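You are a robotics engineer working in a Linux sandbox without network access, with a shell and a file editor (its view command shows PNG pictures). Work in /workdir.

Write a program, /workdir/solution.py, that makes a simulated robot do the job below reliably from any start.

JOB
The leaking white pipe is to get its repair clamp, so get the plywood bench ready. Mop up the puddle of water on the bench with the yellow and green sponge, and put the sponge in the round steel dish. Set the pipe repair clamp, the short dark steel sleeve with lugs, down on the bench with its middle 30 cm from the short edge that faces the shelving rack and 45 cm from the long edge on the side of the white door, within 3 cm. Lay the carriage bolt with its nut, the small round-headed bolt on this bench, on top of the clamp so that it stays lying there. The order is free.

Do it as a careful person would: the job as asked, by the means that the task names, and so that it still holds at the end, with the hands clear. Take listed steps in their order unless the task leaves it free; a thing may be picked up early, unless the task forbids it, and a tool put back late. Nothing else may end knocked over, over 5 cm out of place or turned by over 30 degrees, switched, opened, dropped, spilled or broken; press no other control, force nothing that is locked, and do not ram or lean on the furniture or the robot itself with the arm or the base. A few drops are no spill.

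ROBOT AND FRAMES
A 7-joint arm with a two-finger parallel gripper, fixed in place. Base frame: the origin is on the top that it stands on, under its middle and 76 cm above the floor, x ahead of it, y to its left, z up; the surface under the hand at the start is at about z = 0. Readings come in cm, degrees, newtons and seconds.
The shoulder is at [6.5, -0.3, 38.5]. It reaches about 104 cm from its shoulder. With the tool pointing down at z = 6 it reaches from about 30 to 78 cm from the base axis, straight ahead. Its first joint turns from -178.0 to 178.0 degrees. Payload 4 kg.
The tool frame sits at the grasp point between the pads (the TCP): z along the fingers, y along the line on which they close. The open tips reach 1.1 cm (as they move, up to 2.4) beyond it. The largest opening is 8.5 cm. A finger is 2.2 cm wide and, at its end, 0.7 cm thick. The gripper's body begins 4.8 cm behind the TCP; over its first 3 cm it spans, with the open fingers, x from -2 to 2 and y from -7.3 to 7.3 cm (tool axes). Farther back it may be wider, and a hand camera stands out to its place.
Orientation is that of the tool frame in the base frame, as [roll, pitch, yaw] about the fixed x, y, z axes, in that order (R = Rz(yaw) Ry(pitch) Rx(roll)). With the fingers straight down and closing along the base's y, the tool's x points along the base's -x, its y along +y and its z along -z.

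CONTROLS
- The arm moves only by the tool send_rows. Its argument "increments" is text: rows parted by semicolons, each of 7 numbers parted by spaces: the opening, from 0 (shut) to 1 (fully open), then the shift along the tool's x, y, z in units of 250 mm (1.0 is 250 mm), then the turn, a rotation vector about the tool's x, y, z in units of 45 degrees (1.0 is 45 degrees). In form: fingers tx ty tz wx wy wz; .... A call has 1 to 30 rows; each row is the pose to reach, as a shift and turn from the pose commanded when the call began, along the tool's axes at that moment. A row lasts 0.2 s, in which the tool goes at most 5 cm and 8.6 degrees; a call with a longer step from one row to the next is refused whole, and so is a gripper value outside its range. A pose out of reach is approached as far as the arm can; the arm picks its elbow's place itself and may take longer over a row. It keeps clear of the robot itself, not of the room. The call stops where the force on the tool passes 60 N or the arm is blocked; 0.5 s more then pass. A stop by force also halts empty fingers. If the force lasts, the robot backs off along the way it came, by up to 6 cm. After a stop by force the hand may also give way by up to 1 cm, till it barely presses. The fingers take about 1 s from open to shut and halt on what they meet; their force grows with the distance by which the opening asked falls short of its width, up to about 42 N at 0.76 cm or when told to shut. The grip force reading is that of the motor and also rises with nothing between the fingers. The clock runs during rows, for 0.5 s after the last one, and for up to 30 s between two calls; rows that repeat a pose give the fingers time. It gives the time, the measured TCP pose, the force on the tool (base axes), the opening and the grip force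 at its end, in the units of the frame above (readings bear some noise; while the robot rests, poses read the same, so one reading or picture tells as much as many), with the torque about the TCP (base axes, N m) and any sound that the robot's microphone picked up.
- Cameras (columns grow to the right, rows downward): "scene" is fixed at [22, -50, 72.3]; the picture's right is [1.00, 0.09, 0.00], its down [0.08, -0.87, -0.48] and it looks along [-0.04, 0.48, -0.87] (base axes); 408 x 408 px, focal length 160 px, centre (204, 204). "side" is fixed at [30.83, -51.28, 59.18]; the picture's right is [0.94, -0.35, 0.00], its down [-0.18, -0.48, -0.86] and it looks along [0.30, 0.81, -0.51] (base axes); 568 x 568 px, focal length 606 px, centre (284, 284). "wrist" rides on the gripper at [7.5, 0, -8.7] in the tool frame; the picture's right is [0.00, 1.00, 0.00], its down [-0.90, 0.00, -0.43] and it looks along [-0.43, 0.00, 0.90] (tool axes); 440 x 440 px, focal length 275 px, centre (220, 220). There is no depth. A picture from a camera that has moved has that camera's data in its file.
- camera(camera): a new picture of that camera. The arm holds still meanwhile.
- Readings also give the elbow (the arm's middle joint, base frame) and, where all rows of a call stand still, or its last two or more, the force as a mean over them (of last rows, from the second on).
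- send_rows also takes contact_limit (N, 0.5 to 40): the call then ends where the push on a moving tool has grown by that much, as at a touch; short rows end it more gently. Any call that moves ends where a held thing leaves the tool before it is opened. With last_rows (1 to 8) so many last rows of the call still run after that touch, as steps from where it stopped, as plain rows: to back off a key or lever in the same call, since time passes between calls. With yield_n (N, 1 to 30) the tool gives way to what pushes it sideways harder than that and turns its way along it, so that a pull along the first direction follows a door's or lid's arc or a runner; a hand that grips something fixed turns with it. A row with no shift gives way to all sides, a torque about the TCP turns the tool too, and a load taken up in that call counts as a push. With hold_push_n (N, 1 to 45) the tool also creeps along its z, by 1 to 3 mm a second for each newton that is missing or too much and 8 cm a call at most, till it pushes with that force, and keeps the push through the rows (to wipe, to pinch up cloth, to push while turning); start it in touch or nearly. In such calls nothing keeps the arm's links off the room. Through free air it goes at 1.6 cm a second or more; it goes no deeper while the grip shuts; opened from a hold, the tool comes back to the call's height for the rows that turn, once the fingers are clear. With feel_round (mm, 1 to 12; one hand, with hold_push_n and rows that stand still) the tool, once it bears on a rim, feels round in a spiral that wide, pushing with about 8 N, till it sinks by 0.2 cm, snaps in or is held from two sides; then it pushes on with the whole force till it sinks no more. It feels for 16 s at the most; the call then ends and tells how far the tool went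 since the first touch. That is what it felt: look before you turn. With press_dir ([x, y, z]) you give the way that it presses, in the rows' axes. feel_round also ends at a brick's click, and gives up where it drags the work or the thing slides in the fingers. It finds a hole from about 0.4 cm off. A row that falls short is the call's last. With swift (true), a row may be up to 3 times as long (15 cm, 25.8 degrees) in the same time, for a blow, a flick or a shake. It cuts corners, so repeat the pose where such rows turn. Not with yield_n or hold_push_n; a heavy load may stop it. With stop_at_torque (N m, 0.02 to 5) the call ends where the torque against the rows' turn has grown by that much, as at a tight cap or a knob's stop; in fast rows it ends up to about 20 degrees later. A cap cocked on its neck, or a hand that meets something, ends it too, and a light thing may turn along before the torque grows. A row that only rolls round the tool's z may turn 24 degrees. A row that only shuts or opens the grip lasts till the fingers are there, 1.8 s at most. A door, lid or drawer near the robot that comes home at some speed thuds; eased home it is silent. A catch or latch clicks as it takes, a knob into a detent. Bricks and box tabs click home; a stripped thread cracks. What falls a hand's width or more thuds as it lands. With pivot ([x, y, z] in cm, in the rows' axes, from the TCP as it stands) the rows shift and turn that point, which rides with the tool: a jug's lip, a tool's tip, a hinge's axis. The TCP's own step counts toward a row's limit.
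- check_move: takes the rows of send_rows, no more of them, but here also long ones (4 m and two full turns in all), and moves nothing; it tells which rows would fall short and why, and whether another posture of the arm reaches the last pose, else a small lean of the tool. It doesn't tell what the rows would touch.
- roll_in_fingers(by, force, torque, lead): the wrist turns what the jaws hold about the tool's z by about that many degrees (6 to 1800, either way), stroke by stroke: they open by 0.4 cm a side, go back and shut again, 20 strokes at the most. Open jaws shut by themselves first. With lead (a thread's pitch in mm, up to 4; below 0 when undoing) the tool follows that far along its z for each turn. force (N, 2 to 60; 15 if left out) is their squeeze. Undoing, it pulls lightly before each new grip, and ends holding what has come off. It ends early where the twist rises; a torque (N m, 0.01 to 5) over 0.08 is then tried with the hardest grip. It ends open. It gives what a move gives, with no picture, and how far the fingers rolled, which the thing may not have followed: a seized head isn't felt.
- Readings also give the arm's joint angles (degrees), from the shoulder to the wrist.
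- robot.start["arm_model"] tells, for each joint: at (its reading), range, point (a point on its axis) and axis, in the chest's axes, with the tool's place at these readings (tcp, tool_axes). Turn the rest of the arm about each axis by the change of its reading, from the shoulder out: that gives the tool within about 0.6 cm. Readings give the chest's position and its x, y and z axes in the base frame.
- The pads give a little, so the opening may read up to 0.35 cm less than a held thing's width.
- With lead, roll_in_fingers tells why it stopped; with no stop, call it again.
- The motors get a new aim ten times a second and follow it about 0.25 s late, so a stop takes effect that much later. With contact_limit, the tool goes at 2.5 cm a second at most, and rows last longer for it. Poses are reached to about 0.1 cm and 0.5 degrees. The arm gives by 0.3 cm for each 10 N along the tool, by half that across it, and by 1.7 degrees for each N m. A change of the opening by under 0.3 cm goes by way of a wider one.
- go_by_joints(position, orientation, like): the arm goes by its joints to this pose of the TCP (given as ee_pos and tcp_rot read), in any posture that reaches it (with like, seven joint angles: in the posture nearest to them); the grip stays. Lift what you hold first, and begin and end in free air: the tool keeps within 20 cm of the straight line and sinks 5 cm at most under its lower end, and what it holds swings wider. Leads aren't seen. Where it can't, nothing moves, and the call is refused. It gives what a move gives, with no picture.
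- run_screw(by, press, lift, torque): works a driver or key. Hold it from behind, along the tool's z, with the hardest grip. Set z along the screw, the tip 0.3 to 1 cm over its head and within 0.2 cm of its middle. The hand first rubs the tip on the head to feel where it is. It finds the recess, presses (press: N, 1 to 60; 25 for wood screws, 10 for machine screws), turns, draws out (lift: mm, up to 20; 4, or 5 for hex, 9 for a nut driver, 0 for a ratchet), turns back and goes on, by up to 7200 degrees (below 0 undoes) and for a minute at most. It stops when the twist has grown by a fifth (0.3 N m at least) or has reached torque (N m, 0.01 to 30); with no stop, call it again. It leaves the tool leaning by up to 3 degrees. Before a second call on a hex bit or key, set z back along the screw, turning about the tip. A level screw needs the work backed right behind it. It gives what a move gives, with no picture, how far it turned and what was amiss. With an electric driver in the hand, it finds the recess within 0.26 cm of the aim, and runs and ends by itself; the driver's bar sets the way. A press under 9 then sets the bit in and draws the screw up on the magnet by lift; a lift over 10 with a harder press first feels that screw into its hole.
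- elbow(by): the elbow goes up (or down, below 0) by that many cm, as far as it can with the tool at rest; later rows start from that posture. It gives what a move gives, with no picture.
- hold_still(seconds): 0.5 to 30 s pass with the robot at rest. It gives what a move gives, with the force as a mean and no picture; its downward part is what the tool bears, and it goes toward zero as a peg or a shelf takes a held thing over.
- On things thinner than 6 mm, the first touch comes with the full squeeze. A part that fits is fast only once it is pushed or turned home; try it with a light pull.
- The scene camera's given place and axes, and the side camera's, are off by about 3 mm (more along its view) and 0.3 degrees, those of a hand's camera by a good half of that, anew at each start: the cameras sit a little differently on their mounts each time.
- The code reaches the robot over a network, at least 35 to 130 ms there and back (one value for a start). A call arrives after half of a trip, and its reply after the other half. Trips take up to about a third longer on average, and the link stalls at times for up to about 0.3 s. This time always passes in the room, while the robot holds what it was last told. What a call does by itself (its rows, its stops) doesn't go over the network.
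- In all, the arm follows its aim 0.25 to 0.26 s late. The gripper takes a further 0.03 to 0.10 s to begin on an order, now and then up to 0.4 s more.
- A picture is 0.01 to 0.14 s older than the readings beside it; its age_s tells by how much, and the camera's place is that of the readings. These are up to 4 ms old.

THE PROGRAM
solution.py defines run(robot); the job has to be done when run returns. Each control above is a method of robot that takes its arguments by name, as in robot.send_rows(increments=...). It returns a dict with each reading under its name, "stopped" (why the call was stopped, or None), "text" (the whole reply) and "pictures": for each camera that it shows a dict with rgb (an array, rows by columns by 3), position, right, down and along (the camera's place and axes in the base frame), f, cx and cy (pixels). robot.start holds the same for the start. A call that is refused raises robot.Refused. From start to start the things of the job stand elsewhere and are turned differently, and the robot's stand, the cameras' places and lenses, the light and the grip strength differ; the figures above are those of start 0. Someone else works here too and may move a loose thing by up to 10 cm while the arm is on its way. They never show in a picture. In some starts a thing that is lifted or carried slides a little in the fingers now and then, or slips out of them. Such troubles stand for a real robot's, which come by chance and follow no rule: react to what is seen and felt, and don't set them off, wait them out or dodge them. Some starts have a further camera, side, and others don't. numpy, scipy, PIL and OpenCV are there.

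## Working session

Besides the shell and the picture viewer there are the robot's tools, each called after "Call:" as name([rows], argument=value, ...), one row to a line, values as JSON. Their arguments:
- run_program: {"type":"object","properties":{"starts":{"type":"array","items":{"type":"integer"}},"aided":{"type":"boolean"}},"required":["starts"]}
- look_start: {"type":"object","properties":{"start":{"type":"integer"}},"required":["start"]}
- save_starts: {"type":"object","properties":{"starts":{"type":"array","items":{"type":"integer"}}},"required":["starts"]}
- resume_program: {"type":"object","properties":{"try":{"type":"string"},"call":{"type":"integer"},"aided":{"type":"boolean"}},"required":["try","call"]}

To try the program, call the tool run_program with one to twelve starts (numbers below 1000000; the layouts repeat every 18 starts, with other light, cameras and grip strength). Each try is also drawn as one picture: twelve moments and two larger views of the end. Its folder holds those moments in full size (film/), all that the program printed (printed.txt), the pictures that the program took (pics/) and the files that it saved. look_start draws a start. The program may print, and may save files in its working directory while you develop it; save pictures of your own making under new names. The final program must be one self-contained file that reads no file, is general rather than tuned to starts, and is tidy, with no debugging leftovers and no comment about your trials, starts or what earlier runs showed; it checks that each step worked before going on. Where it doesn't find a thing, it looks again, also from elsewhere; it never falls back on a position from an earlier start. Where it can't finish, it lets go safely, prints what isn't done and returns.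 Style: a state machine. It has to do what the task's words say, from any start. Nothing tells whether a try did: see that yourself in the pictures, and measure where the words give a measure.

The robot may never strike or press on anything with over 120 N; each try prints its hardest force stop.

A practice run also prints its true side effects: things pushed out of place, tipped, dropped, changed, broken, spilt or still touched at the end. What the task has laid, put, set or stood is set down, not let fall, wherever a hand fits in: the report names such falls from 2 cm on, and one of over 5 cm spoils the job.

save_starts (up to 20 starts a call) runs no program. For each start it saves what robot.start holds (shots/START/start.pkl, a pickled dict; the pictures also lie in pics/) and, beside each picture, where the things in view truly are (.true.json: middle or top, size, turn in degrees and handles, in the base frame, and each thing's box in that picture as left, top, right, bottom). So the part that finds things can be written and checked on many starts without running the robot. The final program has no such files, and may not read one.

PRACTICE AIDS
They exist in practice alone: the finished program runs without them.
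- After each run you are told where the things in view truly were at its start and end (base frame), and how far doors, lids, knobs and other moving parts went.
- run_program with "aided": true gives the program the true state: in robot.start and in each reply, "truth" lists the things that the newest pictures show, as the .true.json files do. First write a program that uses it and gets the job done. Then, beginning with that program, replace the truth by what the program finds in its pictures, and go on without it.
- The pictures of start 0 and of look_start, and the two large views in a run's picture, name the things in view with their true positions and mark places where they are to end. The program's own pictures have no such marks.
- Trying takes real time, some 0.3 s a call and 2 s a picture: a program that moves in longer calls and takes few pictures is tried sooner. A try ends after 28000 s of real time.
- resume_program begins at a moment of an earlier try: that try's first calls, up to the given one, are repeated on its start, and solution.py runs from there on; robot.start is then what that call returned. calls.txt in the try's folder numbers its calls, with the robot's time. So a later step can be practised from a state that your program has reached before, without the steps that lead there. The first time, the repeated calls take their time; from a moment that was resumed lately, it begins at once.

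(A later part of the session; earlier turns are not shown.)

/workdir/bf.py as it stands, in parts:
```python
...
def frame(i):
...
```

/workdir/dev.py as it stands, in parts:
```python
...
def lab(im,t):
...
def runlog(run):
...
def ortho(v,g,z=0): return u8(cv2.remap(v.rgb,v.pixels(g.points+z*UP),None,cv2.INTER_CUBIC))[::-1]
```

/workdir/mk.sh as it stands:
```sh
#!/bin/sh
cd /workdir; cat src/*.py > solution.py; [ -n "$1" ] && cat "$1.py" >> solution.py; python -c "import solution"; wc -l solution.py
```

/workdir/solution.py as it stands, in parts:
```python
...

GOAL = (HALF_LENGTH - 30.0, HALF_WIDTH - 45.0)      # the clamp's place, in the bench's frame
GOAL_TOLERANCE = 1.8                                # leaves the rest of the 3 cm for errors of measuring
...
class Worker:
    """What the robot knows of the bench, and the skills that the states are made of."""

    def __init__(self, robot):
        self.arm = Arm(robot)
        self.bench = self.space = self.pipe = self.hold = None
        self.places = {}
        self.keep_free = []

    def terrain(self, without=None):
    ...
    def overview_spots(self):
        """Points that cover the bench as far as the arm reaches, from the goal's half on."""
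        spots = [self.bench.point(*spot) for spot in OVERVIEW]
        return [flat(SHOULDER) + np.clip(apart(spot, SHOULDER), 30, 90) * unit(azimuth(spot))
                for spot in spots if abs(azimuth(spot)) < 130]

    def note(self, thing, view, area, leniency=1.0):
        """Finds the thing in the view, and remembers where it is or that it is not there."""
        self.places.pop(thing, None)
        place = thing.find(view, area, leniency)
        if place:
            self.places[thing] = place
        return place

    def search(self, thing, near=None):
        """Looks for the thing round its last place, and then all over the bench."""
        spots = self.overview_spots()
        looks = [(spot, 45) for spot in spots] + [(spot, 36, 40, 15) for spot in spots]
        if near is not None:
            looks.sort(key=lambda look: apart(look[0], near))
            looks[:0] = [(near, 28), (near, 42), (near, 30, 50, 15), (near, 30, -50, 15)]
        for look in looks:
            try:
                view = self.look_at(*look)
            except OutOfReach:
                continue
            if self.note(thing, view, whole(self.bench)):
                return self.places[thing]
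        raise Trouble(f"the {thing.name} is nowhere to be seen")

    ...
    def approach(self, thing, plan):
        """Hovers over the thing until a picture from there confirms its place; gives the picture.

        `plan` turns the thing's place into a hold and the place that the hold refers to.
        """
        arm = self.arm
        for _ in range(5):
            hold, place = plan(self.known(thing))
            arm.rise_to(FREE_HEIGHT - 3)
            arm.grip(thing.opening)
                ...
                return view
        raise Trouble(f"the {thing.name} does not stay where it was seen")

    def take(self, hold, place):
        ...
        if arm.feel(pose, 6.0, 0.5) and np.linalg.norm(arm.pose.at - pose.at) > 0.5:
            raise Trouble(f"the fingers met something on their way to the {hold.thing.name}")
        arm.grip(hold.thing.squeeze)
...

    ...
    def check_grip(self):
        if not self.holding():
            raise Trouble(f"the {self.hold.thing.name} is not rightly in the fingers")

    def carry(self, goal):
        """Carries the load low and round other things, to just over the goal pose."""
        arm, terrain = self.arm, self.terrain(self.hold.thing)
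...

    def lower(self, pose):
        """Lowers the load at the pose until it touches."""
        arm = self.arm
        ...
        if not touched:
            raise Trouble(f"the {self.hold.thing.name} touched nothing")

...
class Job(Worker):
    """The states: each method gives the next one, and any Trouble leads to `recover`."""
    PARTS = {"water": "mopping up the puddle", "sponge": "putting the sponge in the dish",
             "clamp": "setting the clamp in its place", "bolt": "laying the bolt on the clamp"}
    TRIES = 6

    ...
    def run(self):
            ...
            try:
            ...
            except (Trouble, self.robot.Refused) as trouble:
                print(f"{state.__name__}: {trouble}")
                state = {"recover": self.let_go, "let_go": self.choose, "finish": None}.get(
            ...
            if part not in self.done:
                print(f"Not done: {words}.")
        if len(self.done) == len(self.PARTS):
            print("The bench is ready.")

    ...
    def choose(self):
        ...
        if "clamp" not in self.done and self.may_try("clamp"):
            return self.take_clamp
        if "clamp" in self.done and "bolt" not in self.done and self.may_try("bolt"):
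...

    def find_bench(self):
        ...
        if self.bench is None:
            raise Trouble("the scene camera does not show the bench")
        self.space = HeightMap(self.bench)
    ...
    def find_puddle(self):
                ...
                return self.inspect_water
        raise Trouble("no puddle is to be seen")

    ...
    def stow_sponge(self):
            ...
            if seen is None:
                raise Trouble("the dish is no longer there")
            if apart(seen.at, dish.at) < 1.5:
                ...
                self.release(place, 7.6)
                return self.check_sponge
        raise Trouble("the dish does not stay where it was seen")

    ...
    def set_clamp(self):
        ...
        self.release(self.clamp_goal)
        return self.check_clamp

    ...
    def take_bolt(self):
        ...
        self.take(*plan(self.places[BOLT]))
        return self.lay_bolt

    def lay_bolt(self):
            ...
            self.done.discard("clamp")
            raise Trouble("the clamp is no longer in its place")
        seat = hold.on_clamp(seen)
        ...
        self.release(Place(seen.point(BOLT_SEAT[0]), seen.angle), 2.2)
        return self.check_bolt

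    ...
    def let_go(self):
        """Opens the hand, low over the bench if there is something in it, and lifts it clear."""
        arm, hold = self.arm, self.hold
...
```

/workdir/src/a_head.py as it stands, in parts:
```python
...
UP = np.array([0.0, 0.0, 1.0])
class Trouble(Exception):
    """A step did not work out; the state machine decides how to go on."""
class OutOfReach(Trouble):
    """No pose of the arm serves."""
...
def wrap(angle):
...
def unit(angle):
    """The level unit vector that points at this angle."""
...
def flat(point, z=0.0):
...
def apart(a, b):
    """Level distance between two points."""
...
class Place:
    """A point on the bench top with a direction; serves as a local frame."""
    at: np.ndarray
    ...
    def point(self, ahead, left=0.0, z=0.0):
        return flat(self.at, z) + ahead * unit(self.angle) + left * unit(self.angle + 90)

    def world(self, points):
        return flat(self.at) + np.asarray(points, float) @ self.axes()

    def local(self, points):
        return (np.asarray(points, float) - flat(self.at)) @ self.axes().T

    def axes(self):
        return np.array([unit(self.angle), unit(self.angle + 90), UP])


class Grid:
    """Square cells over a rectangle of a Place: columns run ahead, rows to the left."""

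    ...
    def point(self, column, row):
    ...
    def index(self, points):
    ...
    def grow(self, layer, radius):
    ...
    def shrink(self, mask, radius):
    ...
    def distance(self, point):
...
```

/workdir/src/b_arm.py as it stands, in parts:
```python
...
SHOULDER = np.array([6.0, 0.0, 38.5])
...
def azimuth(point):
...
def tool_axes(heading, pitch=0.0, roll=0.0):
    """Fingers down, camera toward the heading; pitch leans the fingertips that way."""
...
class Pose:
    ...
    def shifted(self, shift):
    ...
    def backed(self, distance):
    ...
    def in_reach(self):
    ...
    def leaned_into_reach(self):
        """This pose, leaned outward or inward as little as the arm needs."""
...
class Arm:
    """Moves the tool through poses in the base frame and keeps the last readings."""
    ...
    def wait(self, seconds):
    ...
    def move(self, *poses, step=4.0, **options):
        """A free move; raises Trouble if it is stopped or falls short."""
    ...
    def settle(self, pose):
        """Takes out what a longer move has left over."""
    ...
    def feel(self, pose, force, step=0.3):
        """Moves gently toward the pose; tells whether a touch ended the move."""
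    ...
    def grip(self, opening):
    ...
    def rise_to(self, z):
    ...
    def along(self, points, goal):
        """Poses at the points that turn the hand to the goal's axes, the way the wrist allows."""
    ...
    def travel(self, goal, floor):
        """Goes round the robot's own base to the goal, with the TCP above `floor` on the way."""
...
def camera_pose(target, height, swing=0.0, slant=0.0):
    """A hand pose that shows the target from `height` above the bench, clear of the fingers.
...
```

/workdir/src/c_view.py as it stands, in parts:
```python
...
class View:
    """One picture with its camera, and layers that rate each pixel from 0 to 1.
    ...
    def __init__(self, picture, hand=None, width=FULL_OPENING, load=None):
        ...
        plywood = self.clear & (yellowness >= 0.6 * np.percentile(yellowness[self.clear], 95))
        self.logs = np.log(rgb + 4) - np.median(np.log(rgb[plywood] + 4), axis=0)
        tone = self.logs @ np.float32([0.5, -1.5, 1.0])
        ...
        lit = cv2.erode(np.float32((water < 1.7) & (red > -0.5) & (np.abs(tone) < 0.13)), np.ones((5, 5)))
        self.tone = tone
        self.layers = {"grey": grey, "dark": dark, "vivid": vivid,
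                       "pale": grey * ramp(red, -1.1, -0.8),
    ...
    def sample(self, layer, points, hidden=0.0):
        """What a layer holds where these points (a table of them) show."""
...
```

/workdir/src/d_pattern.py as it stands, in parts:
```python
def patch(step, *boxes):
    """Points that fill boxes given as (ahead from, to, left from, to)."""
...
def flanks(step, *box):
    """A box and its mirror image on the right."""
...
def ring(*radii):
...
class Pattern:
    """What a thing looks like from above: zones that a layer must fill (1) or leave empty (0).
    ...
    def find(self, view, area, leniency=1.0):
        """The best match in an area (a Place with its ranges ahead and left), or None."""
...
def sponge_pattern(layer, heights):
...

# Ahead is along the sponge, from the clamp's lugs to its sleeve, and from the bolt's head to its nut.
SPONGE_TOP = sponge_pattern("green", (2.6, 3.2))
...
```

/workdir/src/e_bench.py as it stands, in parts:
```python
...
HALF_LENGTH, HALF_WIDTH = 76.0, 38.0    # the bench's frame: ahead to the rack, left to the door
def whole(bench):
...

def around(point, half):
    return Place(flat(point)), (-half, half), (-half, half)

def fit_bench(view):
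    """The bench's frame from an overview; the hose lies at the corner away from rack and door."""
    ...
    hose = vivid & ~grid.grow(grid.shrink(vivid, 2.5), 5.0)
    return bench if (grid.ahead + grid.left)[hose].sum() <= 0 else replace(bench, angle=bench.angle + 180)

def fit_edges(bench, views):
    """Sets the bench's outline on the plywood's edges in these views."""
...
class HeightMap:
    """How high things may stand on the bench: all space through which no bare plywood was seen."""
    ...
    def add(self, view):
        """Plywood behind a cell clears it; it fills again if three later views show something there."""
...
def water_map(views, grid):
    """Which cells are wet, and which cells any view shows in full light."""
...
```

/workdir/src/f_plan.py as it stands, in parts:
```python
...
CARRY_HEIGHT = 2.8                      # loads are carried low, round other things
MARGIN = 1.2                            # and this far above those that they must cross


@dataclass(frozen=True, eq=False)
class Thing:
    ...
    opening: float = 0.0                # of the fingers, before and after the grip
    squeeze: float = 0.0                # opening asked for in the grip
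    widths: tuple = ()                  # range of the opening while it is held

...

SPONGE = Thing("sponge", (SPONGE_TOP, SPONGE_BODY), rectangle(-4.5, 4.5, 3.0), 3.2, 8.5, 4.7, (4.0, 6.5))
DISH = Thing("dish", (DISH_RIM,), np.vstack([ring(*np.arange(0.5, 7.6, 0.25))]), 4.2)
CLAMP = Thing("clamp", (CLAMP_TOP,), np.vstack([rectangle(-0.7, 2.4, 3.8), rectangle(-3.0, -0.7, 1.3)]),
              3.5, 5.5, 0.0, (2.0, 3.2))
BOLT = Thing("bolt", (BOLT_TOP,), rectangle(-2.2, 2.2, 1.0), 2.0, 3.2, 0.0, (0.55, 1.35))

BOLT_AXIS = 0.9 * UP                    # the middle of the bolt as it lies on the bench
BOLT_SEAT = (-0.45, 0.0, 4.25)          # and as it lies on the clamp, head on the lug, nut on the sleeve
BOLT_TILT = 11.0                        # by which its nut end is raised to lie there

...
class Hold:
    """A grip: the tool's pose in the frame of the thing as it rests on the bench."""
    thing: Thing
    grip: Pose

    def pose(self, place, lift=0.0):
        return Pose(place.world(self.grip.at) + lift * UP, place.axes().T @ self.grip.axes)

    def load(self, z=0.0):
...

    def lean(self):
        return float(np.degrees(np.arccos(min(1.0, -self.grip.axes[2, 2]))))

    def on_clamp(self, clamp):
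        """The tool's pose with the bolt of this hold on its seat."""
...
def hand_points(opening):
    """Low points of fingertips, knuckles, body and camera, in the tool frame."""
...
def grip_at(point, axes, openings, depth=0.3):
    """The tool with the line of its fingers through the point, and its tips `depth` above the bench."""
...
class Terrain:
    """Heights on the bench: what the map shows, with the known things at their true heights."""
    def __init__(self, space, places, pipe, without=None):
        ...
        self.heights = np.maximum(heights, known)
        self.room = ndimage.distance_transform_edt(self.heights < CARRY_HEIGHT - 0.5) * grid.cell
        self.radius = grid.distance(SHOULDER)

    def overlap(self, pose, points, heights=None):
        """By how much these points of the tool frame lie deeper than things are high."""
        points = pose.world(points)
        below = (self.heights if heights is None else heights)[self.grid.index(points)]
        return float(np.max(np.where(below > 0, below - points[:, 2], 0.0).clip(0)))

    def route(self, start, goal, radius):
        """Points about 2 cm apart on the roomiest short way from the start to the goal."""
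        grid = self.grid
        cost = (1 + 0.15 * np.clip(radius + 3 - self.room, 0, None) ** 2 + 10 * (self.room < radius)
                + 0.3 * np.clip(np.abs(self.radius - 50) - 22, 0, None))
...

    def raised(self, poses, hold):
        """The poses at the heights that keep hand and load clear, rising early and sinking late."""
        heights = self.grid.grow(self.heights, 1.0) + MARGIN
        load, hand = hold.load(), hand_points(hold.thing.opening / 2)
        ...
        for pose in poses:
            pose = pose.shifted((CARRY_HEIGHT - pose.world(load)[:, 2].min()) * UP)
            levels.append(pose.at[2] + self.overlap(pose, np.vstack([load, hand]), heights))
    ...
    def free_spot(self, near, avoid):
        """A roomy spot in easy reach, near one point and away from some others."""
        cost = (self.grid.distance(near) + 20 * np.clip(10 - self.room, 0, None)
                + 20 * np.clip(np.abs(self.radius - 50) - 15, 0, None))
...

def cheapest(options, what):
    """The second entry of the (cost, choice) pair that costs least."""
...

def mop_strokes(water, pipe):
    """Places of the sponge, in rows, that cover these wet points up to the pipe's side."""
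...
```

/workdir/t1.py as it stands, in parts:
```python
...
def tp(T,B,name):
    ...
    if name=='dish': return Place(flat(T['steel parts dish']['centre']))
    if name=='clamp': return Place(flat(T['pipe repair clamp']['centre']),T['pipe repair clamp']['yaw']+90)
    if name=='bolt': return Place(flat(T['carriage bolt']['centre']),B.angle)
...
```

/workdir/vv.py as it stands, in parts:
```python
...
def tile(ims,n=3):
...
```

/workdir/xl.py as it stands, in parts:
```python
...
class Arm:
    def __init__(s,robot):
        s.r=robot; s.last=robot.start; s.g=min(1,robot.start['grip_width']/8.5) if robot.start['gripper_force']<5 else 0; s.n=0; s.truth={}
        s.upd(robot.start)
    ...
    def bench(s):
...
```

```bash
cd /workdir && cp -r src src_v1 && python - <<'E'
import re
def sub(f,a,b,n=1):
    s=open(f).read(); assert s.count(a)>=1,(f,a); open(f,'w').write(s.replace(a,b) if n==0 else s.replace(a,b,n))
A='src/a_head.py'
sub(A,'"""A point on the bench top with a direction; serves as a local frame."""','"""A point that a thing rests on, with a level direction; serves as a local frame."""')
sub(A,'return flat(self.at, z) + ahead * unit(self.angle) + left * unit(self.angle + 90)','return self.world((ahead, left, z))')
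sub(A,'return flat(self.at) + np.asarray(points, float) @ self.axes()','return self.at + np.asarray(points, float) @ self.axes()')
sub(A,'return (np.asarray(points, float) - flat(self.at)) @ self.axes().T','return (np.asarray(points, float) - self.at) @ self.axes().T')
sub(A,'''    def axes(self):
        return np.array([unit(self.angle), unit(self.angle + 90), UP])
''','''    def axes(self):
        return np.array([unit(self.angle), unit(self.angle + 90), UP])

    def turned(self, angle):
        return replace(self, angle=wrap(self.angle + angle))
''')
C='src/c_view.py'
sub(C,'self.logs','logs',0)
sub(C,'        self.tone = tone\n','')
sub(C,'self.layers = {"grey": grey,','self.layers = {"shade": red, "grey": grey,')
P='src/d_pattern.py'
s=open(P).read()
i=s.index('# Ahead is along the sponge')
s=s[:i]+'''# Ahead is along the sponge, the bolt and the pipe, and from the clamp's lugs to its sleeve.
SPONGE_TOP = sponge_pattern("green", (2.6, 3.2))
SPONGE_BODY = sponge_pattern("vivid", (0.2, 3.2))
DISH_RIM = Pattern((("grey", 1, (4.2,), ring(5.8, 6.2, 6.6, 6.9, 7.2)),
                    ("grey", 0, (4.2,), ring(7.5, 7.8, 8.1, 8.5, 8.9))),
                   1.0, np.zeros(1), 0.6)
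CLAMP_TOP = Pattern((("dark", 1, (1.75,), patch(0.45, (-0.7, 2.45, -3.8, 3.8))),
                     ("grey", 1, (0.5, 2.85), flanks(0.25, -2.9, -1.0, 0.5, 1.3)),
                     ("grey", 0, (0.3, 2.85), flanks(0.35, -2.9, -1.5, 1.3, 3.0)),
                     ("grey", 0, (0.3, 2.85), patch(0.25, (-3.9, -2.9, -1.3, 1.3))),
                     ("dark", 0, (0.5, 3.0), flanks(0.35, -0.7, 2.45, 3.8, 4.8)),
                     ("dark", 0, (1.2, 2.3), np.vstack([patch(0.35, (2.45, 3.15, -3.8, 3.8)),
                                                        flanks(0.35, -1.4, -0.7, 1.8, 3.8)]))),
                    0.7, np.arange(0, 360, 15), 0.45)
BOLT_TOP = Pattern((("grey", 1, (1.3,), patch(0.25, (-2.0, 2.0, -0.4, 0.4))),
                    ("grey", 0, (1.3,), patch(0.3, (-2.0, 2.0, 0.5, 1.4))),
                    ("grey", 0, (1.3,), patch(0.3, (-2.0, 2.0, -1.4, -0.5))),
                    ("grey", 0, (1.3,), patch(0.25, (2.0, 3.2, -0.4, 0.4))),
                    ("grey", 0, (1.3,), patch(0.25, (-3.2, -2.0, -0.4, 0.4)))),
                   0.4, np.arange(0, 180, 15), 0.6)
PIPE_RADIUS = 1.35
PIPE_TOP = Pattern((("pale", 1, (1.6,), patch(0.65, (-10, 10, -1.3, 1.3))),
                    ("pale", 0, (1.6,), patch(0.35, (-10, 10, 1.35, 2.05))),
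                    ("pale", 0, (1.6,), patch(0.35, (-10, 10, -2.05, -1.35)))),
                   1.0, np.arange(0, 180, 6), 0.55)


def mark_on_sleeve(view, clamp):
    """How strongly something that lies across the sleeve breaks the even streaks of light along it."""
    grid = Grid(clamp, (0.3, 1.5), (-3.2, 3.2), 0.1)
    shade = view.sample("shade", grid.points + 3.8 * UP)
    breaks = np.abs(shade - np.median(shade, axis=0)).mean(axis=1)
    return ndimage.uniform_filter1d(breaks, 9)[np.abs(grid.left[:, 0]) < 1.5].max()
'''
open(P,'w').write(s)
B='src/e_bench.py'
sub(B,'''def around(point, half):
    return Place(flat(point)), (-half, half), (-half, half)''','''def around(point, half, z=0.0):
    return Place(flat(point, z)), (-half, half), (-half, half)''')
sub(B,'else replace(bench, angle=bench.angle + 180)','else bench.turned(180)')

F='src/f_plan.py'
sub(F,'''MARGIN = 1.2                            # and this far above those that they must cross
''','''MARGIN = 1.2                            # and this far above those that they must cross
SKIM_HEIGHT = 0.3                       # a load in a weak grip hardly leaves the bench
''')
sub(F,'''    squeeze: float = 0.0                # opening asked for in the grip
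''','')
sub(F,'3.2, 8.5, 4.7, (4.0, 6.5))','3.2, 8.5, (3.8, 6.5))')
sub(F,'np.vstack([ring(*np.arange(0.5, 7.6, 0.25))])','ring(*np.arange(0.5, 7.6, 0.25))')
sub(F,'3.5, 5.5, 0.0, (2.0, 3.2))','3.5, 5.5, (2.0, 3.2))')
sub(F,'2.0, 3.2, 0.0, (0.55, 1.35))','2.0, 3.2, (0.55, 1.35))')
sub(F,'''BOLT_AXIS = 0.9 * UP                    # the middle of the bolt as it lies on the bench
BOLT_SEAT = (-0.45, 0.0, 4.25)          # and as it lies on the clamp, head on the lug, nut on the sleeve
BOLT_TILT = 11.0                        # by which its nut end is raised to lie there''','''DISH_FLOOR = 1.4
BOLT_AXIS = 0.9 * UP                    # the middle of the bolt as it lies on the bench
BOLT_SEAT = (-0.4, 0.0, 4.25)           # and on the clamp: one end in the lug's slot, one on the sleeve
BOLT_TILT = 11.0                        # by which it rises toward the sleeve there''')
sub(F,'''    grip: Pose

''','''    grip: Pose
    squeeze: float = 0.0                # the opening asked for
    square: bool = True                 # whether the pads lie flat on the thing

''')
sub(F,'''    def lean(self):
        return float(np.degrees(np.arccos(min(1.0, -self.grip.axes[2, 2]))))

''','')
sub(F,'''        self.room = ndimage.distance_transform_edt(self.heights < CARRY_HEIGHT - 0.5) * grid.cell
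        self.radius = grid.distance(SHOULDER)
''','''        self.radius = grid.distance(SHOULDER)

    def room(self, height):
        """Each cell's distance from what a load at this height would touch."""
        return ndimage.distance_transform_edt(self.heights <= max(height - 0.7, 0)) * self.grid.cell
''')
sub(F,'''    def route(self, start, goal, radius):
        """Points about 2 cm apart on the roomiest short way from the start to the goal."""
        grid = self.grid
        cost = (1 + 0.15 * np.clip(radius + 3 - self.room, 0, None) ** 2 + 10 * (self.room < radius)''','''    def route(self, start, goal, radius, height):
        """Points about 2 cm apart on the roomiest short way from the start to the goal."""
        grid, room = self.grid, self.room(height)
        cost = (1 + 0.15 * np.clip(radius + 3 - room, 0, None) ** 2 + 10 * (room < radius)''')
sub(F,'def raised(self, poses, hold):','def raised(self, poses, hold, height):')
sub(F,'heights = self.grid.grow(self.heights, 1.0) + MARGIN','heights = self.grid.grow(self.heights + MARGIN * (self.heights > 0), 1.0)')
sub(F,'pose.shifted((CARRY_HEIGHT - pose','pose.shifted((height - pose')
sub(F,'np.clip(10 - self.room, 0, None)','np.clip(10 - self.room(0), 0, None)')
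s=open(F).read()
i=s.index('def cheapest('); j=s.index('def mop_strokes')
s=s[:i]+'''def cheapest(options):
    """The choice that costs least among (cost, choice) pairs."""
    options = list(options)
    if not options:
        raise OutOfReach("that is out of the arm's reach")
    return min(options, key=lambda option: option[0])[1]


def twist(pose):
    """How far the wrist is turned from its middle in this pose."""
    return abs(wrap(pose.heading - azimuth(pose.at)))


def sponge_holds(sponge, terrain):
    """Across its width: upright and lightly, so that it can soak; else leaning, to draw it nearer."""
    hand = hand_points(SPONGE.opening)
    for end, skew, slide in product((0, 180), (0, -12, 12, -24, 24), (0, -1.5, 1.5)):
        place = sponge.turned(end)
        pose = Pose(place.point(slide, 0, 2.9), tool_axes(place.angle + skew))
        square = pose.in_reach() and skew == slide == 0
        for _ in range(0 if square else 3):
            pose = grip_at(place.point(slide, 0, 2.2), pose.leaned_into_reach().axes, (4.2, SPONGE.opening),
                           place.at[2] + 0.15)
        hold = Hold(SPONGE, Pose(place.local(pose.at), place.axes() @ pose.axes), 4.7 if square else 4.2, square)
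        roll, lean = np.degrees([np.arcsin(abs(pose.axes[2, 1])), np.arccos(min(1.0, -pose.axes[2, 2]))])
        yield (roll + 0.2 * lean + 0.25 * abs(skew) + 1.5 * abs(slide) + 0.02 * twist(pose)
               + 4 * terrain.overlap(pose, hand)), (hold, place)


def clamp_stands(hold, goal, terrain):
    """The ways in which the held clamp can be turned at the goal."""
    points = np.vstack([hand_points(CLAMP.opening), hold.load()])
    for swing in range(-120, 121, 20):
        place = Place(goal, azimuth(goal) + swing)
        if hold.pose(place).in_reach():
            yield 0.1 * abs(swing) + 10 * terrain.overlap(hold.pose(place), points), place


def clamp_holds(clamp, goal, terrain):
    """By the lugs, which leaves the sprung sleeve alone; leaning as the arm needs here and at the goal."""
    for pitch, roll in product(range(-36, 37, 2), (0, -8, 8)):
        hold = Hold(CLAMP, grip_at((-2.25, 0, 1.0), tool_axes(0, pitch, roll), (2.6, CLAMP.opening), 0.35))
        if hold.pose(clamp).in_reach():
            for cost, _ in clamp_stands(hold, goal, terrain):
                yield cost + abs(pitch) + 4 * abs(roll), (hold, clamp)


def bolt_holds(bolt, clamp, terrain):
    """By the shank, leaning so that the arm reaches both the bolt and its seat."""
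    hand = hand_points(BOLT.opening)
    for end, pitch, roll in product((0, 180), range(-35, 36, 2), (0, -8, 8, -16, 16)):
        hold = Hold(BOLT, grip_at(BOLT_AXIS, tool_axes(0, pitch, roll), (0.9, BOLT.opening)))
        pose = hold.pose(bolt.turned(end))
        if pose.in_reach() and hold.on_clamp(clamp).in_reach():
            yield (abs(pitch - 3) + 3 * abs(roll) + 0.3 * twist(pose)
                   + 4 * terrain.overlap(pose, hand)), (hold, bolt.turned(end))


'''+s[j:]
open(F,'w').write(s)
E
cat > src/g_job.py <<'E'


# ----------------------------------------------------------------- the robot

GOAL = (HALF_LENGTH - 30.0, HALF_WIDTH - 45.0)      # the clamp's place, in the bench's frame
GOAL_TOLERANCE = 1.8                                # leaves the rest of the 3 cm for errors of measuring
OVERVIEW = ((14, 14), (52, 15), (52, -17), (16, -19), (34, -2), (-20, -18), (-20, 18), (-54, -18), (-54, 18))
FREE_HEIGHT = 12.0                                  # the empty hand travels above this


class Worker:
    """What the robot knows of the bench, and the skills that the states are made of."""

    def __init__(self, robot):
        self.arm = Arm(robot)
        self.bench = self.space = self.pipe = self.goal = self.hold = None
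        self.places = {}
        self.keep_free = []

    def terrain(self, without=None):
        return Terrain(self.space, self.places, self.pipe, without)

    def look(self):
        load = self.hold and np.vstack([self.hold.load(), self.hold.load(self.hold.thing.height)])
        view = View(self.arm.picture("wrist"), self.arm.pose, self.arm.width, load)
        self.space.add(view)
        return view

    def look_at(self, point, height, swing=0.0, slant=0.0):
        pose = camera_pose(point, height, swing, slant)
        self.arm.travel(pose, FREE_HEIGHT if height < 40 else 2 * FREE_HEIGHT)
        return self.look()

    def overview_spots(self):
        """Points that cover the bench as far as the arm reaches, from the goal's half on."""
        spots = [self.bench.point(*spot) for spot in OVERVIEW]
        return [flat(SHOULDER) + np.clip(apart(spot, SHOULDER), 30, 90) * unit(azimuth(spot))
                for spot in spots if abs(azimuth(spot)) < 130]

    def note(self, thing, view, area, leniency=1.0):
        """Finds the thing in the view, and remembers where it is or that it is not there."""
        self.places.pop(thing, None)
        place = None
        if thing is SPONGE and DISH in self.places:
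            place = SPONGE_TOP.find(view, around(self.places[DISH].at, 2, DISH_FLOOR))
        place = place or thing.find(view, area, leniency)
        if place:
            self.places[thing] = place
        return place

    def search(self, thing, near=None):
        """Looks for the thing round its last place, then all over the bench; gives the view that shows it."""
        spots = self.overview_spots()
        looks = [(spot, 45) for spot in spots] + [(spot, 36, 40, 15) for spot in spots]
        if near is not None:
            looks.sort(key=lambda look: apart(look[0], near))
            looks[:0] = [(near, 26), (near, 42), (near, 30, 50, 15), (near, 30, -50, 15)]
        for look in looks:
            try:
                view = self.look_at(*look)
            except OutOfReach:
                continue
            if self.note(thing, view, whole(self.bench)):
                return view
        raise Trouble(f"the {thing.name} is nowhere to be seen")

    def known(self, thing):
        if thing not in self.places:
            self.search(thing)
        return self.places[thing]

    def afresh(self, thing):
        return self.search(thing, self.known(thing).at)

    def plan(self, thing):
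        """The best hold on the thing, and the thing's place as that hold has it."""
        place, terrain = self.known(thing), self.terrain(thing)
        if thing is SPONGE:
            return cheapest(sponge_holds(place, terrain))
        if thing is CLAMP:
            return cheapest(clamp_holds(place, self.goal, terrain))
        return cheapest(bolt_holds(place, self.known(CLAMP), terrain))

    def approach(self, thing):
        """Hovers over the thing until a picture from there confirms its place; gives hold and place."""
        arm = self.arm
        for _ in range(5):
            hold, place = self.plan(thing)
            arm.rise_to(FREE_HEIGHT - 3)
            arm.grip(thing.opening)
            arm.travel(hold.pose(place).backed(8.0).leaned_into_reach(), FREE_HEIGHT - 3)
            seen = self.note(thing, self.look(), around(place.at, 14))
            if seen is None:
                self.search(thing, place.at)
                continue
            if thing is not CLAMP and abs(wrap(seen.angle - place.angle)) > 90:
                seen = seen.turned(180)
            if apart(seen.at, place.at) < 1.0 and abs(wrap(seen.angle - place.angle)) < 10:
                return hold, seen
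        raise Trouble(f"the {thing.name} does not stay where it was seen")

    def take(self, hold, place):
        arm, pose = self.arm, hold.pose(place)
        arm.move(pose.backed(5.0))
        arm.settle(pose.backed(5.0))
        if arm.feel(pose, 6.0, 0.5) and np.linalg.norm(arm.pose.at - pose.at) > 0.5:
            raise Trouble(f"the fingers met something on their way to the {hold.thing.name}")
        arm.grip(hold.squeeze)
        self.hold = hold
        self.check_grip()

    def holding(self):
        if self.hold is None or not self.hold.thing.widths[0] <= self.arm.width <= self.hold.thing.widths[1]:
            return False
        return self.arm.reply["gripper_force"] > 2.2

    def check_grip(self):
        if not self.holding():
            self.arm.wait(0.6)          # the fingers may still be on their way
        if not self.holding():
            raise Trouble(f"the {self.hold.thing.name} is not rightly in the fingers")

    def carry(self, goal):
        """Carries the load low and round other things, to just over the goal pose."""
        arm, hold, terrain = self.arm, self.hold, self.terrain(self.hold.thing)
        height = CARRY_HEIGHT if hold.square else SKIM_HEIGHT
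        radius = np.linalg.norm(hold.load()[:, :2], axis=1).max() + 1.5
        points = [flat(point, goal.at[2]) for point in terrain.route(arm.pose.at, goal.at, radius, height)]
        poses = terrain.raised([arm.pose, *arm.along(points, goal)], hold, height)
        arm.move(poses[0], step=1.0)
        self.check_grip()
        arm.move(*poses[1:], step=2.0)
        self.check_grip()

    def lower(self, pose):
        """Lowers the load at the pose until it touches."""
        arm = self.arm
        arm.move(Pose(flat(pose.at, arm.pose.at[2]), pose.axes), step=1.0)
        touched = arm.feel(pose.shifted(-1.2 * UP), 3.0)
        self.check_grip()
        if not touched:
            raise Trouble(f"the {self.hold.thing.name} touched nothing")

    def release(self, place, opening=None):
        arm, thing = self.arm, self.hold.thing
        arm.grip(opening or thing.opening)
        self.hold, self.places[thing] = None, place
        arm.move(arm.pose.backed(6.0).leaned_into_reach(), step=1.0)

    def park(self):
        """Sets the load down on a free spot of the bench, in easy reach."""
        spot = self.terrain(self.hold.thing).free_spot(self.arm.pose.at, self.keep_free)
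        turn = azimuth(spot) - azimuth(self.arm.pose.at)
        place = Place(spot, self.arm.pose.heading - self.hold.grip.heading + turn)
        self.carry(self.hold.pose(place))
        self.lower(self.hold.pose(place))
        self.release(place)


# --------------------------------------------------------- the state machine

class Job(Worker):
    """The states: each method gives the next one, and any Trouble leads to `recover`."""
    PARTS = {"water": "mopping up the puddle", "sponge": "putting the sponge in the dish",
             "clamp": "setting the clamp in its place", "bolt": "laying the bolt on the clamp"}
    TRIES = 7

    def __init__(self, robot):
        super().__init__(robot)
        self.robot = robot
        self.done, self.tries = set(), Counter()
        self.views = []
        self.puddle = self.water = None
        self.mopped = False
        self.last_looks = [self.check_clamp, self.check_sponge]

    def run(self):
        state = self.find_bench
        while state:
            try:
                state = state()
            except (Trouble, self.robot.Refused) as trouble:
                print(f"{state.__name__}: {trouble}")
                state = {self.recover: self.let_go, self.let_go: self.choose,
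                         self.finish: None}.get(state, self.recover)
        for part, words in self.PARTS.items():
            if part not in self.done:
                print(f"Not done: {words}.")
        if len(self.done) == len(self.PARTS):
            print("The bench is ready.")

    def due(self, part):
        """Whether the part is still open and may be tried once more; counts that try."""
        if part in self.done:
            return False
        self.tries[part] += 1
        return self.tries[part] <= self.TRIES

    def choose(self):
        if self.goal is None:
            return self.find_bench if self.due("bench") else self.finish
        if self.due("water"):
            return self.inspect_water if self.water is None else self.take_sponge
        if self.due("sponge"):
            return self.take_sponge
        if self.due("clamp"):
            return self.take_clamp
        if "clamp" in self.done and self.due("bolt"):
            return self.take_bolt
        return self.last_looks.pop() if self.last_looks else self.finish

    def find_bench(self):
        if self.tries["bench"]:
            aside = unit(60 * (-1) ** self.tries["bench"])
            self.arm.travel(camera_pose(40 * aside, 45), 2 * FREE_HEIGHT)
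        self.bench = fit_bench(View(self.arm.picture("scene")))
        if self.bench is None:
            raise Trouble("the scene camera does not show the bench")
        self.space = HeightMap(self.bench)
        return self.survey

    def survey(self):
        self.views += [self.look_at(spot, 52) for spot in self.overview_spots()[:4]]
        self.bench = fit_edges(self.bench, self.views)
        self.pipe = self.best(PIPE_TOP)
        if self.pipe and self.bench.local(self.pipe.at)[1] > 0 and self.due("bench"):
            self.bench = self.bench.turned(180)         # the pipe lies on the side away from the door
            return self.survey
        self.places = {thing: place for thing in (SPONGE, DISH, CLAMP, BOLT) if (place := self.best(thing))}
        self.goal = self.bench.point(*GOAL)
        self.keep_free = [self.goal]
        return self.choose

    def best(self, sought):
        found = filter(None, (sought.find(view, whole(self.bench)) for view in self.views))
        return max(found, key=lambda place: place.score, default=None)

    # The puddle and the sponge

    def find_puddle(self):
        grid = self.space.grid
        for spot in [None, *self.overview_spots()[::-1]]:
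            if spot is not None:
                self.views.append(self.look_at(spot, 45))
            patches, _ = ndimage.label(grid.shrink(water_map(self.views, grid)[0], 1.0))
            sizes = np.bincount(patches.ravel(), minlength=2)[1:] * grid.cell ** 2
            if sizes.max() > 8:
                self.puddle = grid.points[patches == 1 + np.argmax(sizes)]
                self.keep_free.append(self.puddle.mean(axis=0))
                return self.inspect_water
        raise Trouble("no puddle is to be seen")

    def inspect_water(self):
        """Maps the water from several sides, since the arm's shadow hides it."""
        if self.puddle is None:
            return self.find_puddle
        middle = self.puddle.mean(axis=0)
        grid = Grid.around(Place(middle), 18, 0.2)
        core = np.zeros(grid.shape, bool)
        core[grid.index(self.puddle)] = True
        views = [self.look_at(middle, 32, 45, 12)]
        for swing, slant in ((-45, 12), (90, 20), (-90, 20)):
            views.append(self.look_at(middle, 32, swing, slant))
            wet, lit = water_map(views if self.mopped else views + self.views, grid)
            if lit[core].mean() > 0.95:
                break
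        self.pipe = PIPE_TOP.find(views[1], around(middle, 14)) or self.pipe
        wet = grid.grow(grid.shrink(wet, 0.4), 0.4) & grid.grow(core, 2.6)
        if not self.mopped:
            wet |= core
        if wet.sum() * grid.cell ** 2 < 1.0:
            self.done.add("water")
            return self.choose
        self.water = grid.points[wet]
        return self.take_sponge

    def take_sponge(self):
        self.done.discard("sponge")
        self.known(DISH)
        self.take(*self.approach(SPONGE))
        if not self.hold.square:
            return self.fetch_sponge
        return self.mop if self.water is not None and self.tries["water"] <= self.TRIES else self.stow_sponge

    def fetch_sponge(self):
        self.park()
        return self.take_sponge if self.due("fetch") else self.choose

    def mop(self):
        arm, hold = self.arm, self.hold
        strokes = mop_strokes(self.water, self.pipe)
        self.carry(hold.pose(strokes[0]))
        self.lower(hold.pose(strokes[0]))
        self.water, self.mopped = None, True
        lift = arm.pose.at[2] - hold.grip.at[2]
        for place in strokes + strokes[-2::-1]:
            arm.move(hold.pose(place, lift), step=0.5)
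            self.check_grip()
        self.hold = replace(hold, grip=hold.grip.shifted(lift * UP))
        return self.stow_sponge

    def stow_sponge(self):
        for _ in range(3):
            dish = self.places[DISH]
            place = Place(flat(dish.at, DISH_FLOOR), azimuth(dish.at))
            self.carry(self.hold.pose(place))
            seen = self.note(DISH, self.look(), around(dish.at, 12), leniency=0.7)
            if seen is None:
                raise Trouble("the dish is no longer there")
            if apart(seen.at, dish.at) < 1.5:
                place = replace(place, at=flat(seen.at, DISH_FLOOR))
                self.lower(self.hold.pose(place).leaned_into_reach())
                self.release(place, 7.6)
                return self.check_sponge
        raise Trouble("the dish does not stay where it was seen")

    def check_sponge(self):
        self.done.discard("sponge")
        view, dish = self.afresh(DISH), self.places[DISH]
        sponge = self.note(SPONGE, view, around(dish.at, 15))
        if sponge and apart(sponge.at, dish.at) < 2.5:
            self.done.add("sponge")
        return self.choose

    # The clamp and the bolt

    def take_clamp(self):
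        self.look_at(self.goal, 32)
        self.take(*self.approach(CLAMP))
        return self.set_clamp

    def set_clamp(self):
        place = cheapest(clamp_stands(self.hold, self.goal, self.terrain(CLAMP)))
        self.carry(self.hold.pose(place))
        self.lower(self.hold.pose(place))
        self.release(place)
        return self.check_clamp

    def take_bolt(self):
        self.take(*self.approach(BOLT))
        return self.lay_bolt

    def lay_bolt(self):
        arm, hold, clamp = self.arm, self.hold, self.places[CLAMP]
        self.carry(hold.on_clamp(clamp).shifted(-7.5 * unit(clamp.angle)))
        seen = self.note(CLAMP, self.look(), around(clamp.at, 6))
        if seen is None or apart(seen.at, self.goal) > GOAL_TOLERANCE:
            self.done.discard("clamp")
            raise Trouble("the clamp is no longer in its place")
        seat = hold.on_clamp(seen)
        above = seat.shifted(1.3 * UP)
        arm.move(Pose(flat(arm.pose.at, max(arm.pose.at[2], above.at[2])), seat.axes), above, step=1.2)
        arm.settle(above)
        arm.feel(seat, 2.5, 0.25)
        self.check_grip()
        self.release(Place(seen.point(BOLT_SEAT[0]), seen.angle), 2.2)
        return self.check_clamp

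    def check_clamp(self):
        """Sees whether the clamp is in its place, and whether the bolt lies on it."""
        self.done -= {"clamp", "bolt"}
        view, clamp = self.afresh(CLAMP), self.places[CLAMP]
        if apart(clamp.at, self.goal) < GOAL_TOLERANCE:
            self.done.add("clamp")
        if self.tries["bolt"] and mark_on_sleeve(view, clamp) > 0.2 and not BOLT.find(view, around(clamp.at, 15)):
            self.done.add("bolt")
        return self.choose

    # Troubles and the end

    def recover(self):
        self.arm.wait(0.5)
        if self.holding():
            self.park()
            return self.choose
        return self.let_go

    def let_go(self):
        """Opens the hand, low over the bench if there is something in it, and lifts it clear."""
        arm, hold = self.arm, self.hold
        if hold:
            if self.holding():
                arm.feel(Pose(flat(arm.pose.at, hold.grip.at[2]), arm.pose.axes), 3.0)
            self.hold = None
            self.places[hold.thing] = Place(flat(arm.pose.at), arm.pose.heading)
            arm.grip(hold.thing.opening)
        arm.rise_to(FREE_HEIGHT)
        if hold:
            self.afresh(hold.thing)
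        return self.choose

    def finish(self):
        self.arm.rise_to(2 * FREE_HEIGHT)
        return None


def run(robot):
    Job(robot).run()
E
cat > dbg.py <<'E'


import pickle as _pk, traceback as _tb, time as _tm
_LOG=[]; _ST=['']; _EV=[]
_mos=mark_on_sleeve
def mark_on_sleeve(view,clamp):
    m=_mos(view,clamp); _EV.append(f"   mark {m:.3f}"); return m
def _setup(robot):
    job=Job(robot); arm=job.arm
    def r(x): return np.round(np.array(x,float),1).tolist()
    for name,f in list(vars(Job).items()):
        if callable(f) and not name.startswith('_') and name not in('run','due','best'):
            def mk(f,name):
                def w(*a,**k):
                    _ST[0]=name
                    if name!='choose': _EV.append(f"> {name} t={arm.reply['time']:.0f} cpu={_tm.process_time():.0f} pic={len(_LOG)} w={arm.width:.2f} gf={arm.reply['gripper_force']:.1f} z={arm.pose.at[2]:.2f}")
                    return f(job,*a,**k)
                w.__name__=name; return w
            setattr(job,name,mk(f,name))
    job.last_looks=[getattr(job,f.__name__) for f in job.last_looks]
    pic0=robot.camera
    def picture(camera):
        rep=pic0(camera=camera); p=rep['pictures'][camera]
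        load=job.hold and np.vstack([job.hold.load(),job.hold.load(job.hold.thing.height)])
        _LOG.append(dict(state=_ST[0],cam=camera,pic=p,at=arm.pose.at,axes=arm.pose.axes,width=arm.width,load=load,truth=rep.get('truth'),places={t.name:(p.at,p.angle,p.score) for t,p in job.places.items()},hold=job.hold and (job.hold.grip.at,job.hold.grip.axes)))
        return p
    arm.picture=picture
    note0=job.note
    def note(thing,view,area,leniency=1.0):
        p=note0(thing,view,area,leniency); _EV.append(f"   {thing.name} {p and (r(p.at),round(p.angle),round(float(p.score),2))} pic={len(_LOG)-1}"); return p
    job.note=note
    send0=arm.send
    def send(poses,**o):
        s=send0(poses,**o)
        if s or o or job.hold or len(poses)==2 and poses[0] is poses[1]: _EV.append(f"   send{len(poses)} {o or ''} t={arm.reply['time']:.1f} at={r(arm.pose.at[:2])} z={arm.pose.at[2]:.2f} aim={poses[-1].at[2]:.2f} w={arm.width:.2f} gf={arm.reply['gripper_force']:.1f} F={r(arm.reply['force'])} {(s or '')[:60]} {arm.reply.get('sound') or ''}")
        return s
    arm.send=send
    return job
def _go(robot,job):
    try: job.run()
    except Exception: print(_tb.format_exc())
    open('events.txt','w').write('\n'.join(_EV)+'\n')
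    _pk.dump(dict(log=_LOG,bench=job.bench and (job.bench.at,job.bench.angle),pipe=job.pipe and (job.pipe.at,job.pipe.angle),puddle=job.puddle,start=robot.start.get('truth')),open('log.pkl','wb'))
def run(robot):
    _go(robot,_setup(robot))
E
./mk.sh dbg; python - <<'E'
from dev import *
for r in('runs/012_start36','runs/012_start48'):
    d,L,view=runlog(r)
    for i,e in enumerate(L):
        if e['state'] in('check_clamp','lay_bolt','check_bolt','take_clamp'):
            v=view(i); c=CLAMP.find(v,around(e['places']['clamp'][0],10))
            print(r,i,e['state'],c and (round(c.score,2),round(mark_on_sleeve(v,c),3)))
        if e['state']=='check_sponge':
            v=view(i); print(SPONGE_TOP.find(v,around(e['places']['dish'][0],2,1.4)))
D=load()
for n,(V,T,B) in D.items():
    print(n,[round(float(mark_on_sleeve(V[k],CLAMP.find(V[k],around(T['pipe repair clamp']['centre'],5)))),2) for k in('c0','c1')],end='; ')
E
```

```text
1235 solution.py
Place(at=array([45.16984729, 15.72680547,  1.4       ]), angle=np.float64(22.25), score=np.float64(0.9560497520793183))
Place(at=array([45.16652716, 15.71708225,  1.4       ]), angle=np.float64(21.75), score=np.float64(0.9536728294106815))
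runs/012_start36 18 take_clamp None
runs/012_start36 19 take_clamp (np.float64(0.89), np.float32(0.557))
runs/012_start36 20 check_clamp (np.float64(0.82), np.float32(0.339))
runs/012_start36 22 lay_bolt (np.float64(0.75), np.float32(0.077))
runs/012_start36 23 check_bolt (np.float64(0.73), np.float32(0.539))
Place(at=array([19.96460495, 21.78736776,  1.4       ]), angle=np.float64(57.0), score=np.float64(0.9704481469736508))
Place(at=array([19.94653443, 21.77514305,  1.4       ]), angle=np.float64(57.5), score=np.float64(0.9736004815419079))
runs/012_start48 27 take_clamp None
runs/012_start48 28 take_clamp (np.float64(0.81), np.float32(0.463))
runs/012_start48 29 check_clamp (np.float64(0.77), np.float32(0.29))
runs/012_start48 31 lay_bolt (np.float64(0.72), np.float32(0.058))
runs/012_start48 32 check_bolt (np.float64(0.68), np.float32(0.586))
18 [0.61, 0.51]; 19 [0.53, 0.57]; 20 [0.52, 0.55]; 21 [0.5, 0.52]; 22 [0.55, 0.49]; 23 [0.52, 0.52]; 24 [0.52, 0.47]; 25 [0.59, 0.57]; 26 [0.53, 0.54]; 27 [0.53, 0.52]; 29 [0.48, 0.52]; 30 [0.49, 0.53]; 31 [0.61, 0.54]; 34 [0.52, 0.5]; 35 [0.36, 0.63]; 
```

```bash
cd /workdir && cat > d10.py <<'E'
from dev import *
ims=[]
def add(v,c,t):
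    g=Grid(c.turned(-90),(-4.5,4.5),(-4,3.5),0.03); a=ortho(v,g,3.6).copy()
    for y in(0,1,2): r=int((3.5-y)/0.03); a[r,:12]=(0,0,255)
    ims.append(lab(a,t))
for r in('runs/012_start36','runs/012_start48'):
    d,L,view=runlog(r)
    for i,e in enumerate(L):
        if e['state'] in('check_clamp','lay_bolt','check_bolt','take_clamp'):
            v=view(i); c=CLAMP.find(v,around(e['places']['clamp'][0],10))
            if c: add(v,c,e['state'])
D=load()
for n in(18,23,35,30):
    V,T,B=D[n]; v=V['c0']; add(v,CLAMP.find(v,around(T['pipe repair clamp']['centre'],5)),n)
cv2.imwrite('v/t.png',tile(ims,4))
E
python d10.py
```

```text
(no output)
```

View /workdir/v/t.png

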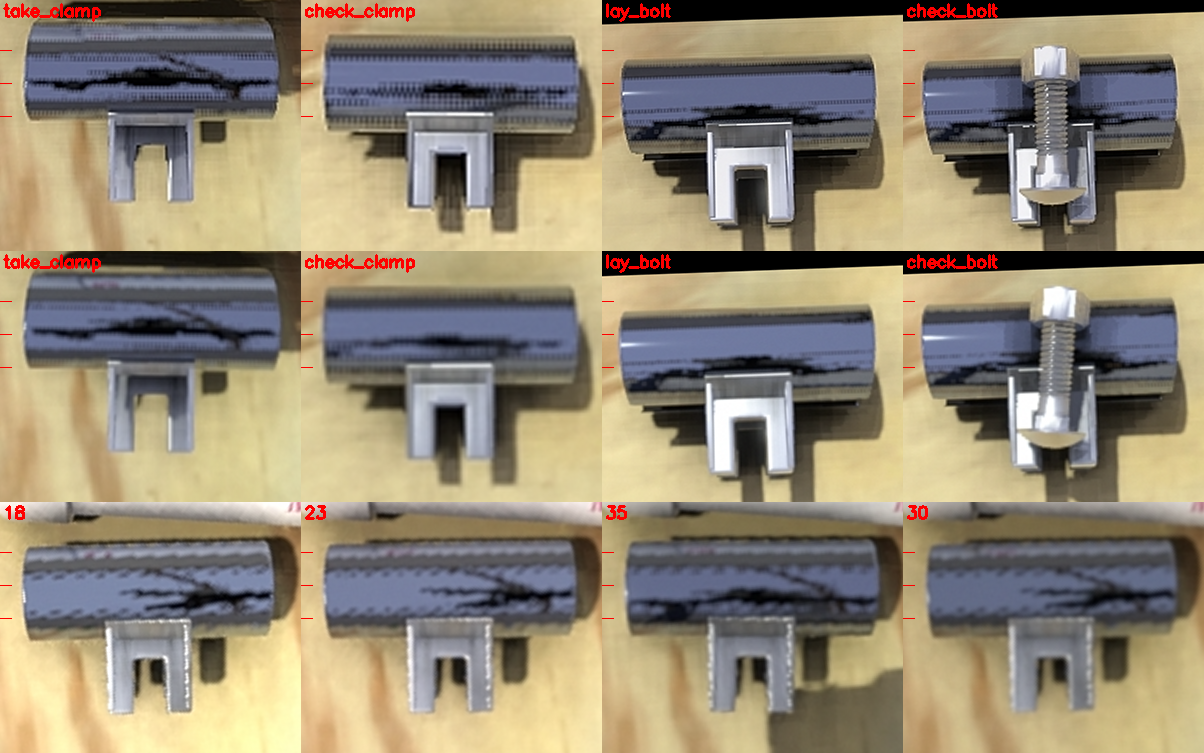

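```bash
cd /workdir && python - <<'E'
f='src/d_pattern.py'; s=open(f).read(); i=s.index('def mark_on_sleeve')
open(f,'w').write(s[:i]+'''def mark_on_sleeve(view, clamp):
    """How much brighter than the dark sleeve the brightest strip across its middle is."""
    grid = Grid(clamp, (0.6, 1.8), (-3.2, 3.2), 0.1)
    shade = view.sample("shade", grid.points + 3.8 * UP)
    aside = np.abs(grid.left[:, 0])
    brighter = np.clip(shade - np.percentile(shade[aside > 1.2], 70, axis=0), 0, None).mean(axis=1)
    return ndimage.uniform_filter1d(brighter, 9)[aside < 1.5].max()
''')
E
./mk.sh dbg; python - <<'E'
from dev import *
for r in('runs/012_start36','runs/012_start48'):
    d,L,view=runlog(r)
    for i,e in enumerate(L):
        if e['state'] in('check_clamp','lay_bolt','check_bolt','take_clamp'):
            v=view(i); c=CLAMP.find(v,around(e['places']['clamp'][0],10))
            print(r,i,e['state'],c and (round(c.score,2),round(mark_on_sleeve(v,c),3)))
D=load()
for n,(V,T,B) in D.items():
    print(n,[round(float(mark_on_sleeve(V[k],CLAMP.find(V[k],around(T['pipe repair clamp']['centre'],5)))),2) for k in('c0','c1')],end='; ')
E
```

```text
1236 solution.py
runs/012_start36 18 take_clamp None
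runs/012_start36 19 take_clamp (np.float64(0.89), np.float32(0.017))
runs/012_start36 20 check_clamp (np.float64(0.82), np.float32(0.004))
runs/012_start36 22 lay_bolt (np.float64(0.75), np.float32(0.002))
runs/012_start36 23 check_bolt (np.float64(0.73), np.float32(0.388))
runs/012_start48 27 take_clamp None
runs/012_start48 28 take_clamp (np.float64(0.81), np.float32(0.042))
runs/012_start48 29 check_clamp (np.float64(0.77), np.float32(0.003))
runs/012_start48 31 lay_bolt (np.float64(0.72), np.float32(0.001))
runs/012_start48 32 check_bolt (np.float64(0.68), np.float32(0.343))
18 [0.0, 0.04]; 19 [0.0, 0.04]; 20 [0.0, 0.03]; 21 [0.0, 0.02]; 22 [0.0, 0.05]; 23 [0.0, 0.06]; 24 [0.0, 0.04]; 25 [0.0, 0.04]; 26 [0.0, 0.02]; 27 [0.0, 0.06]; 29 [0.0, 0.03]; 30 [0.0, 0.06]; 31 [0.0, 0.03]; 34 [0.0, 0.03]; 35 [0.01, 0.07]; 
```

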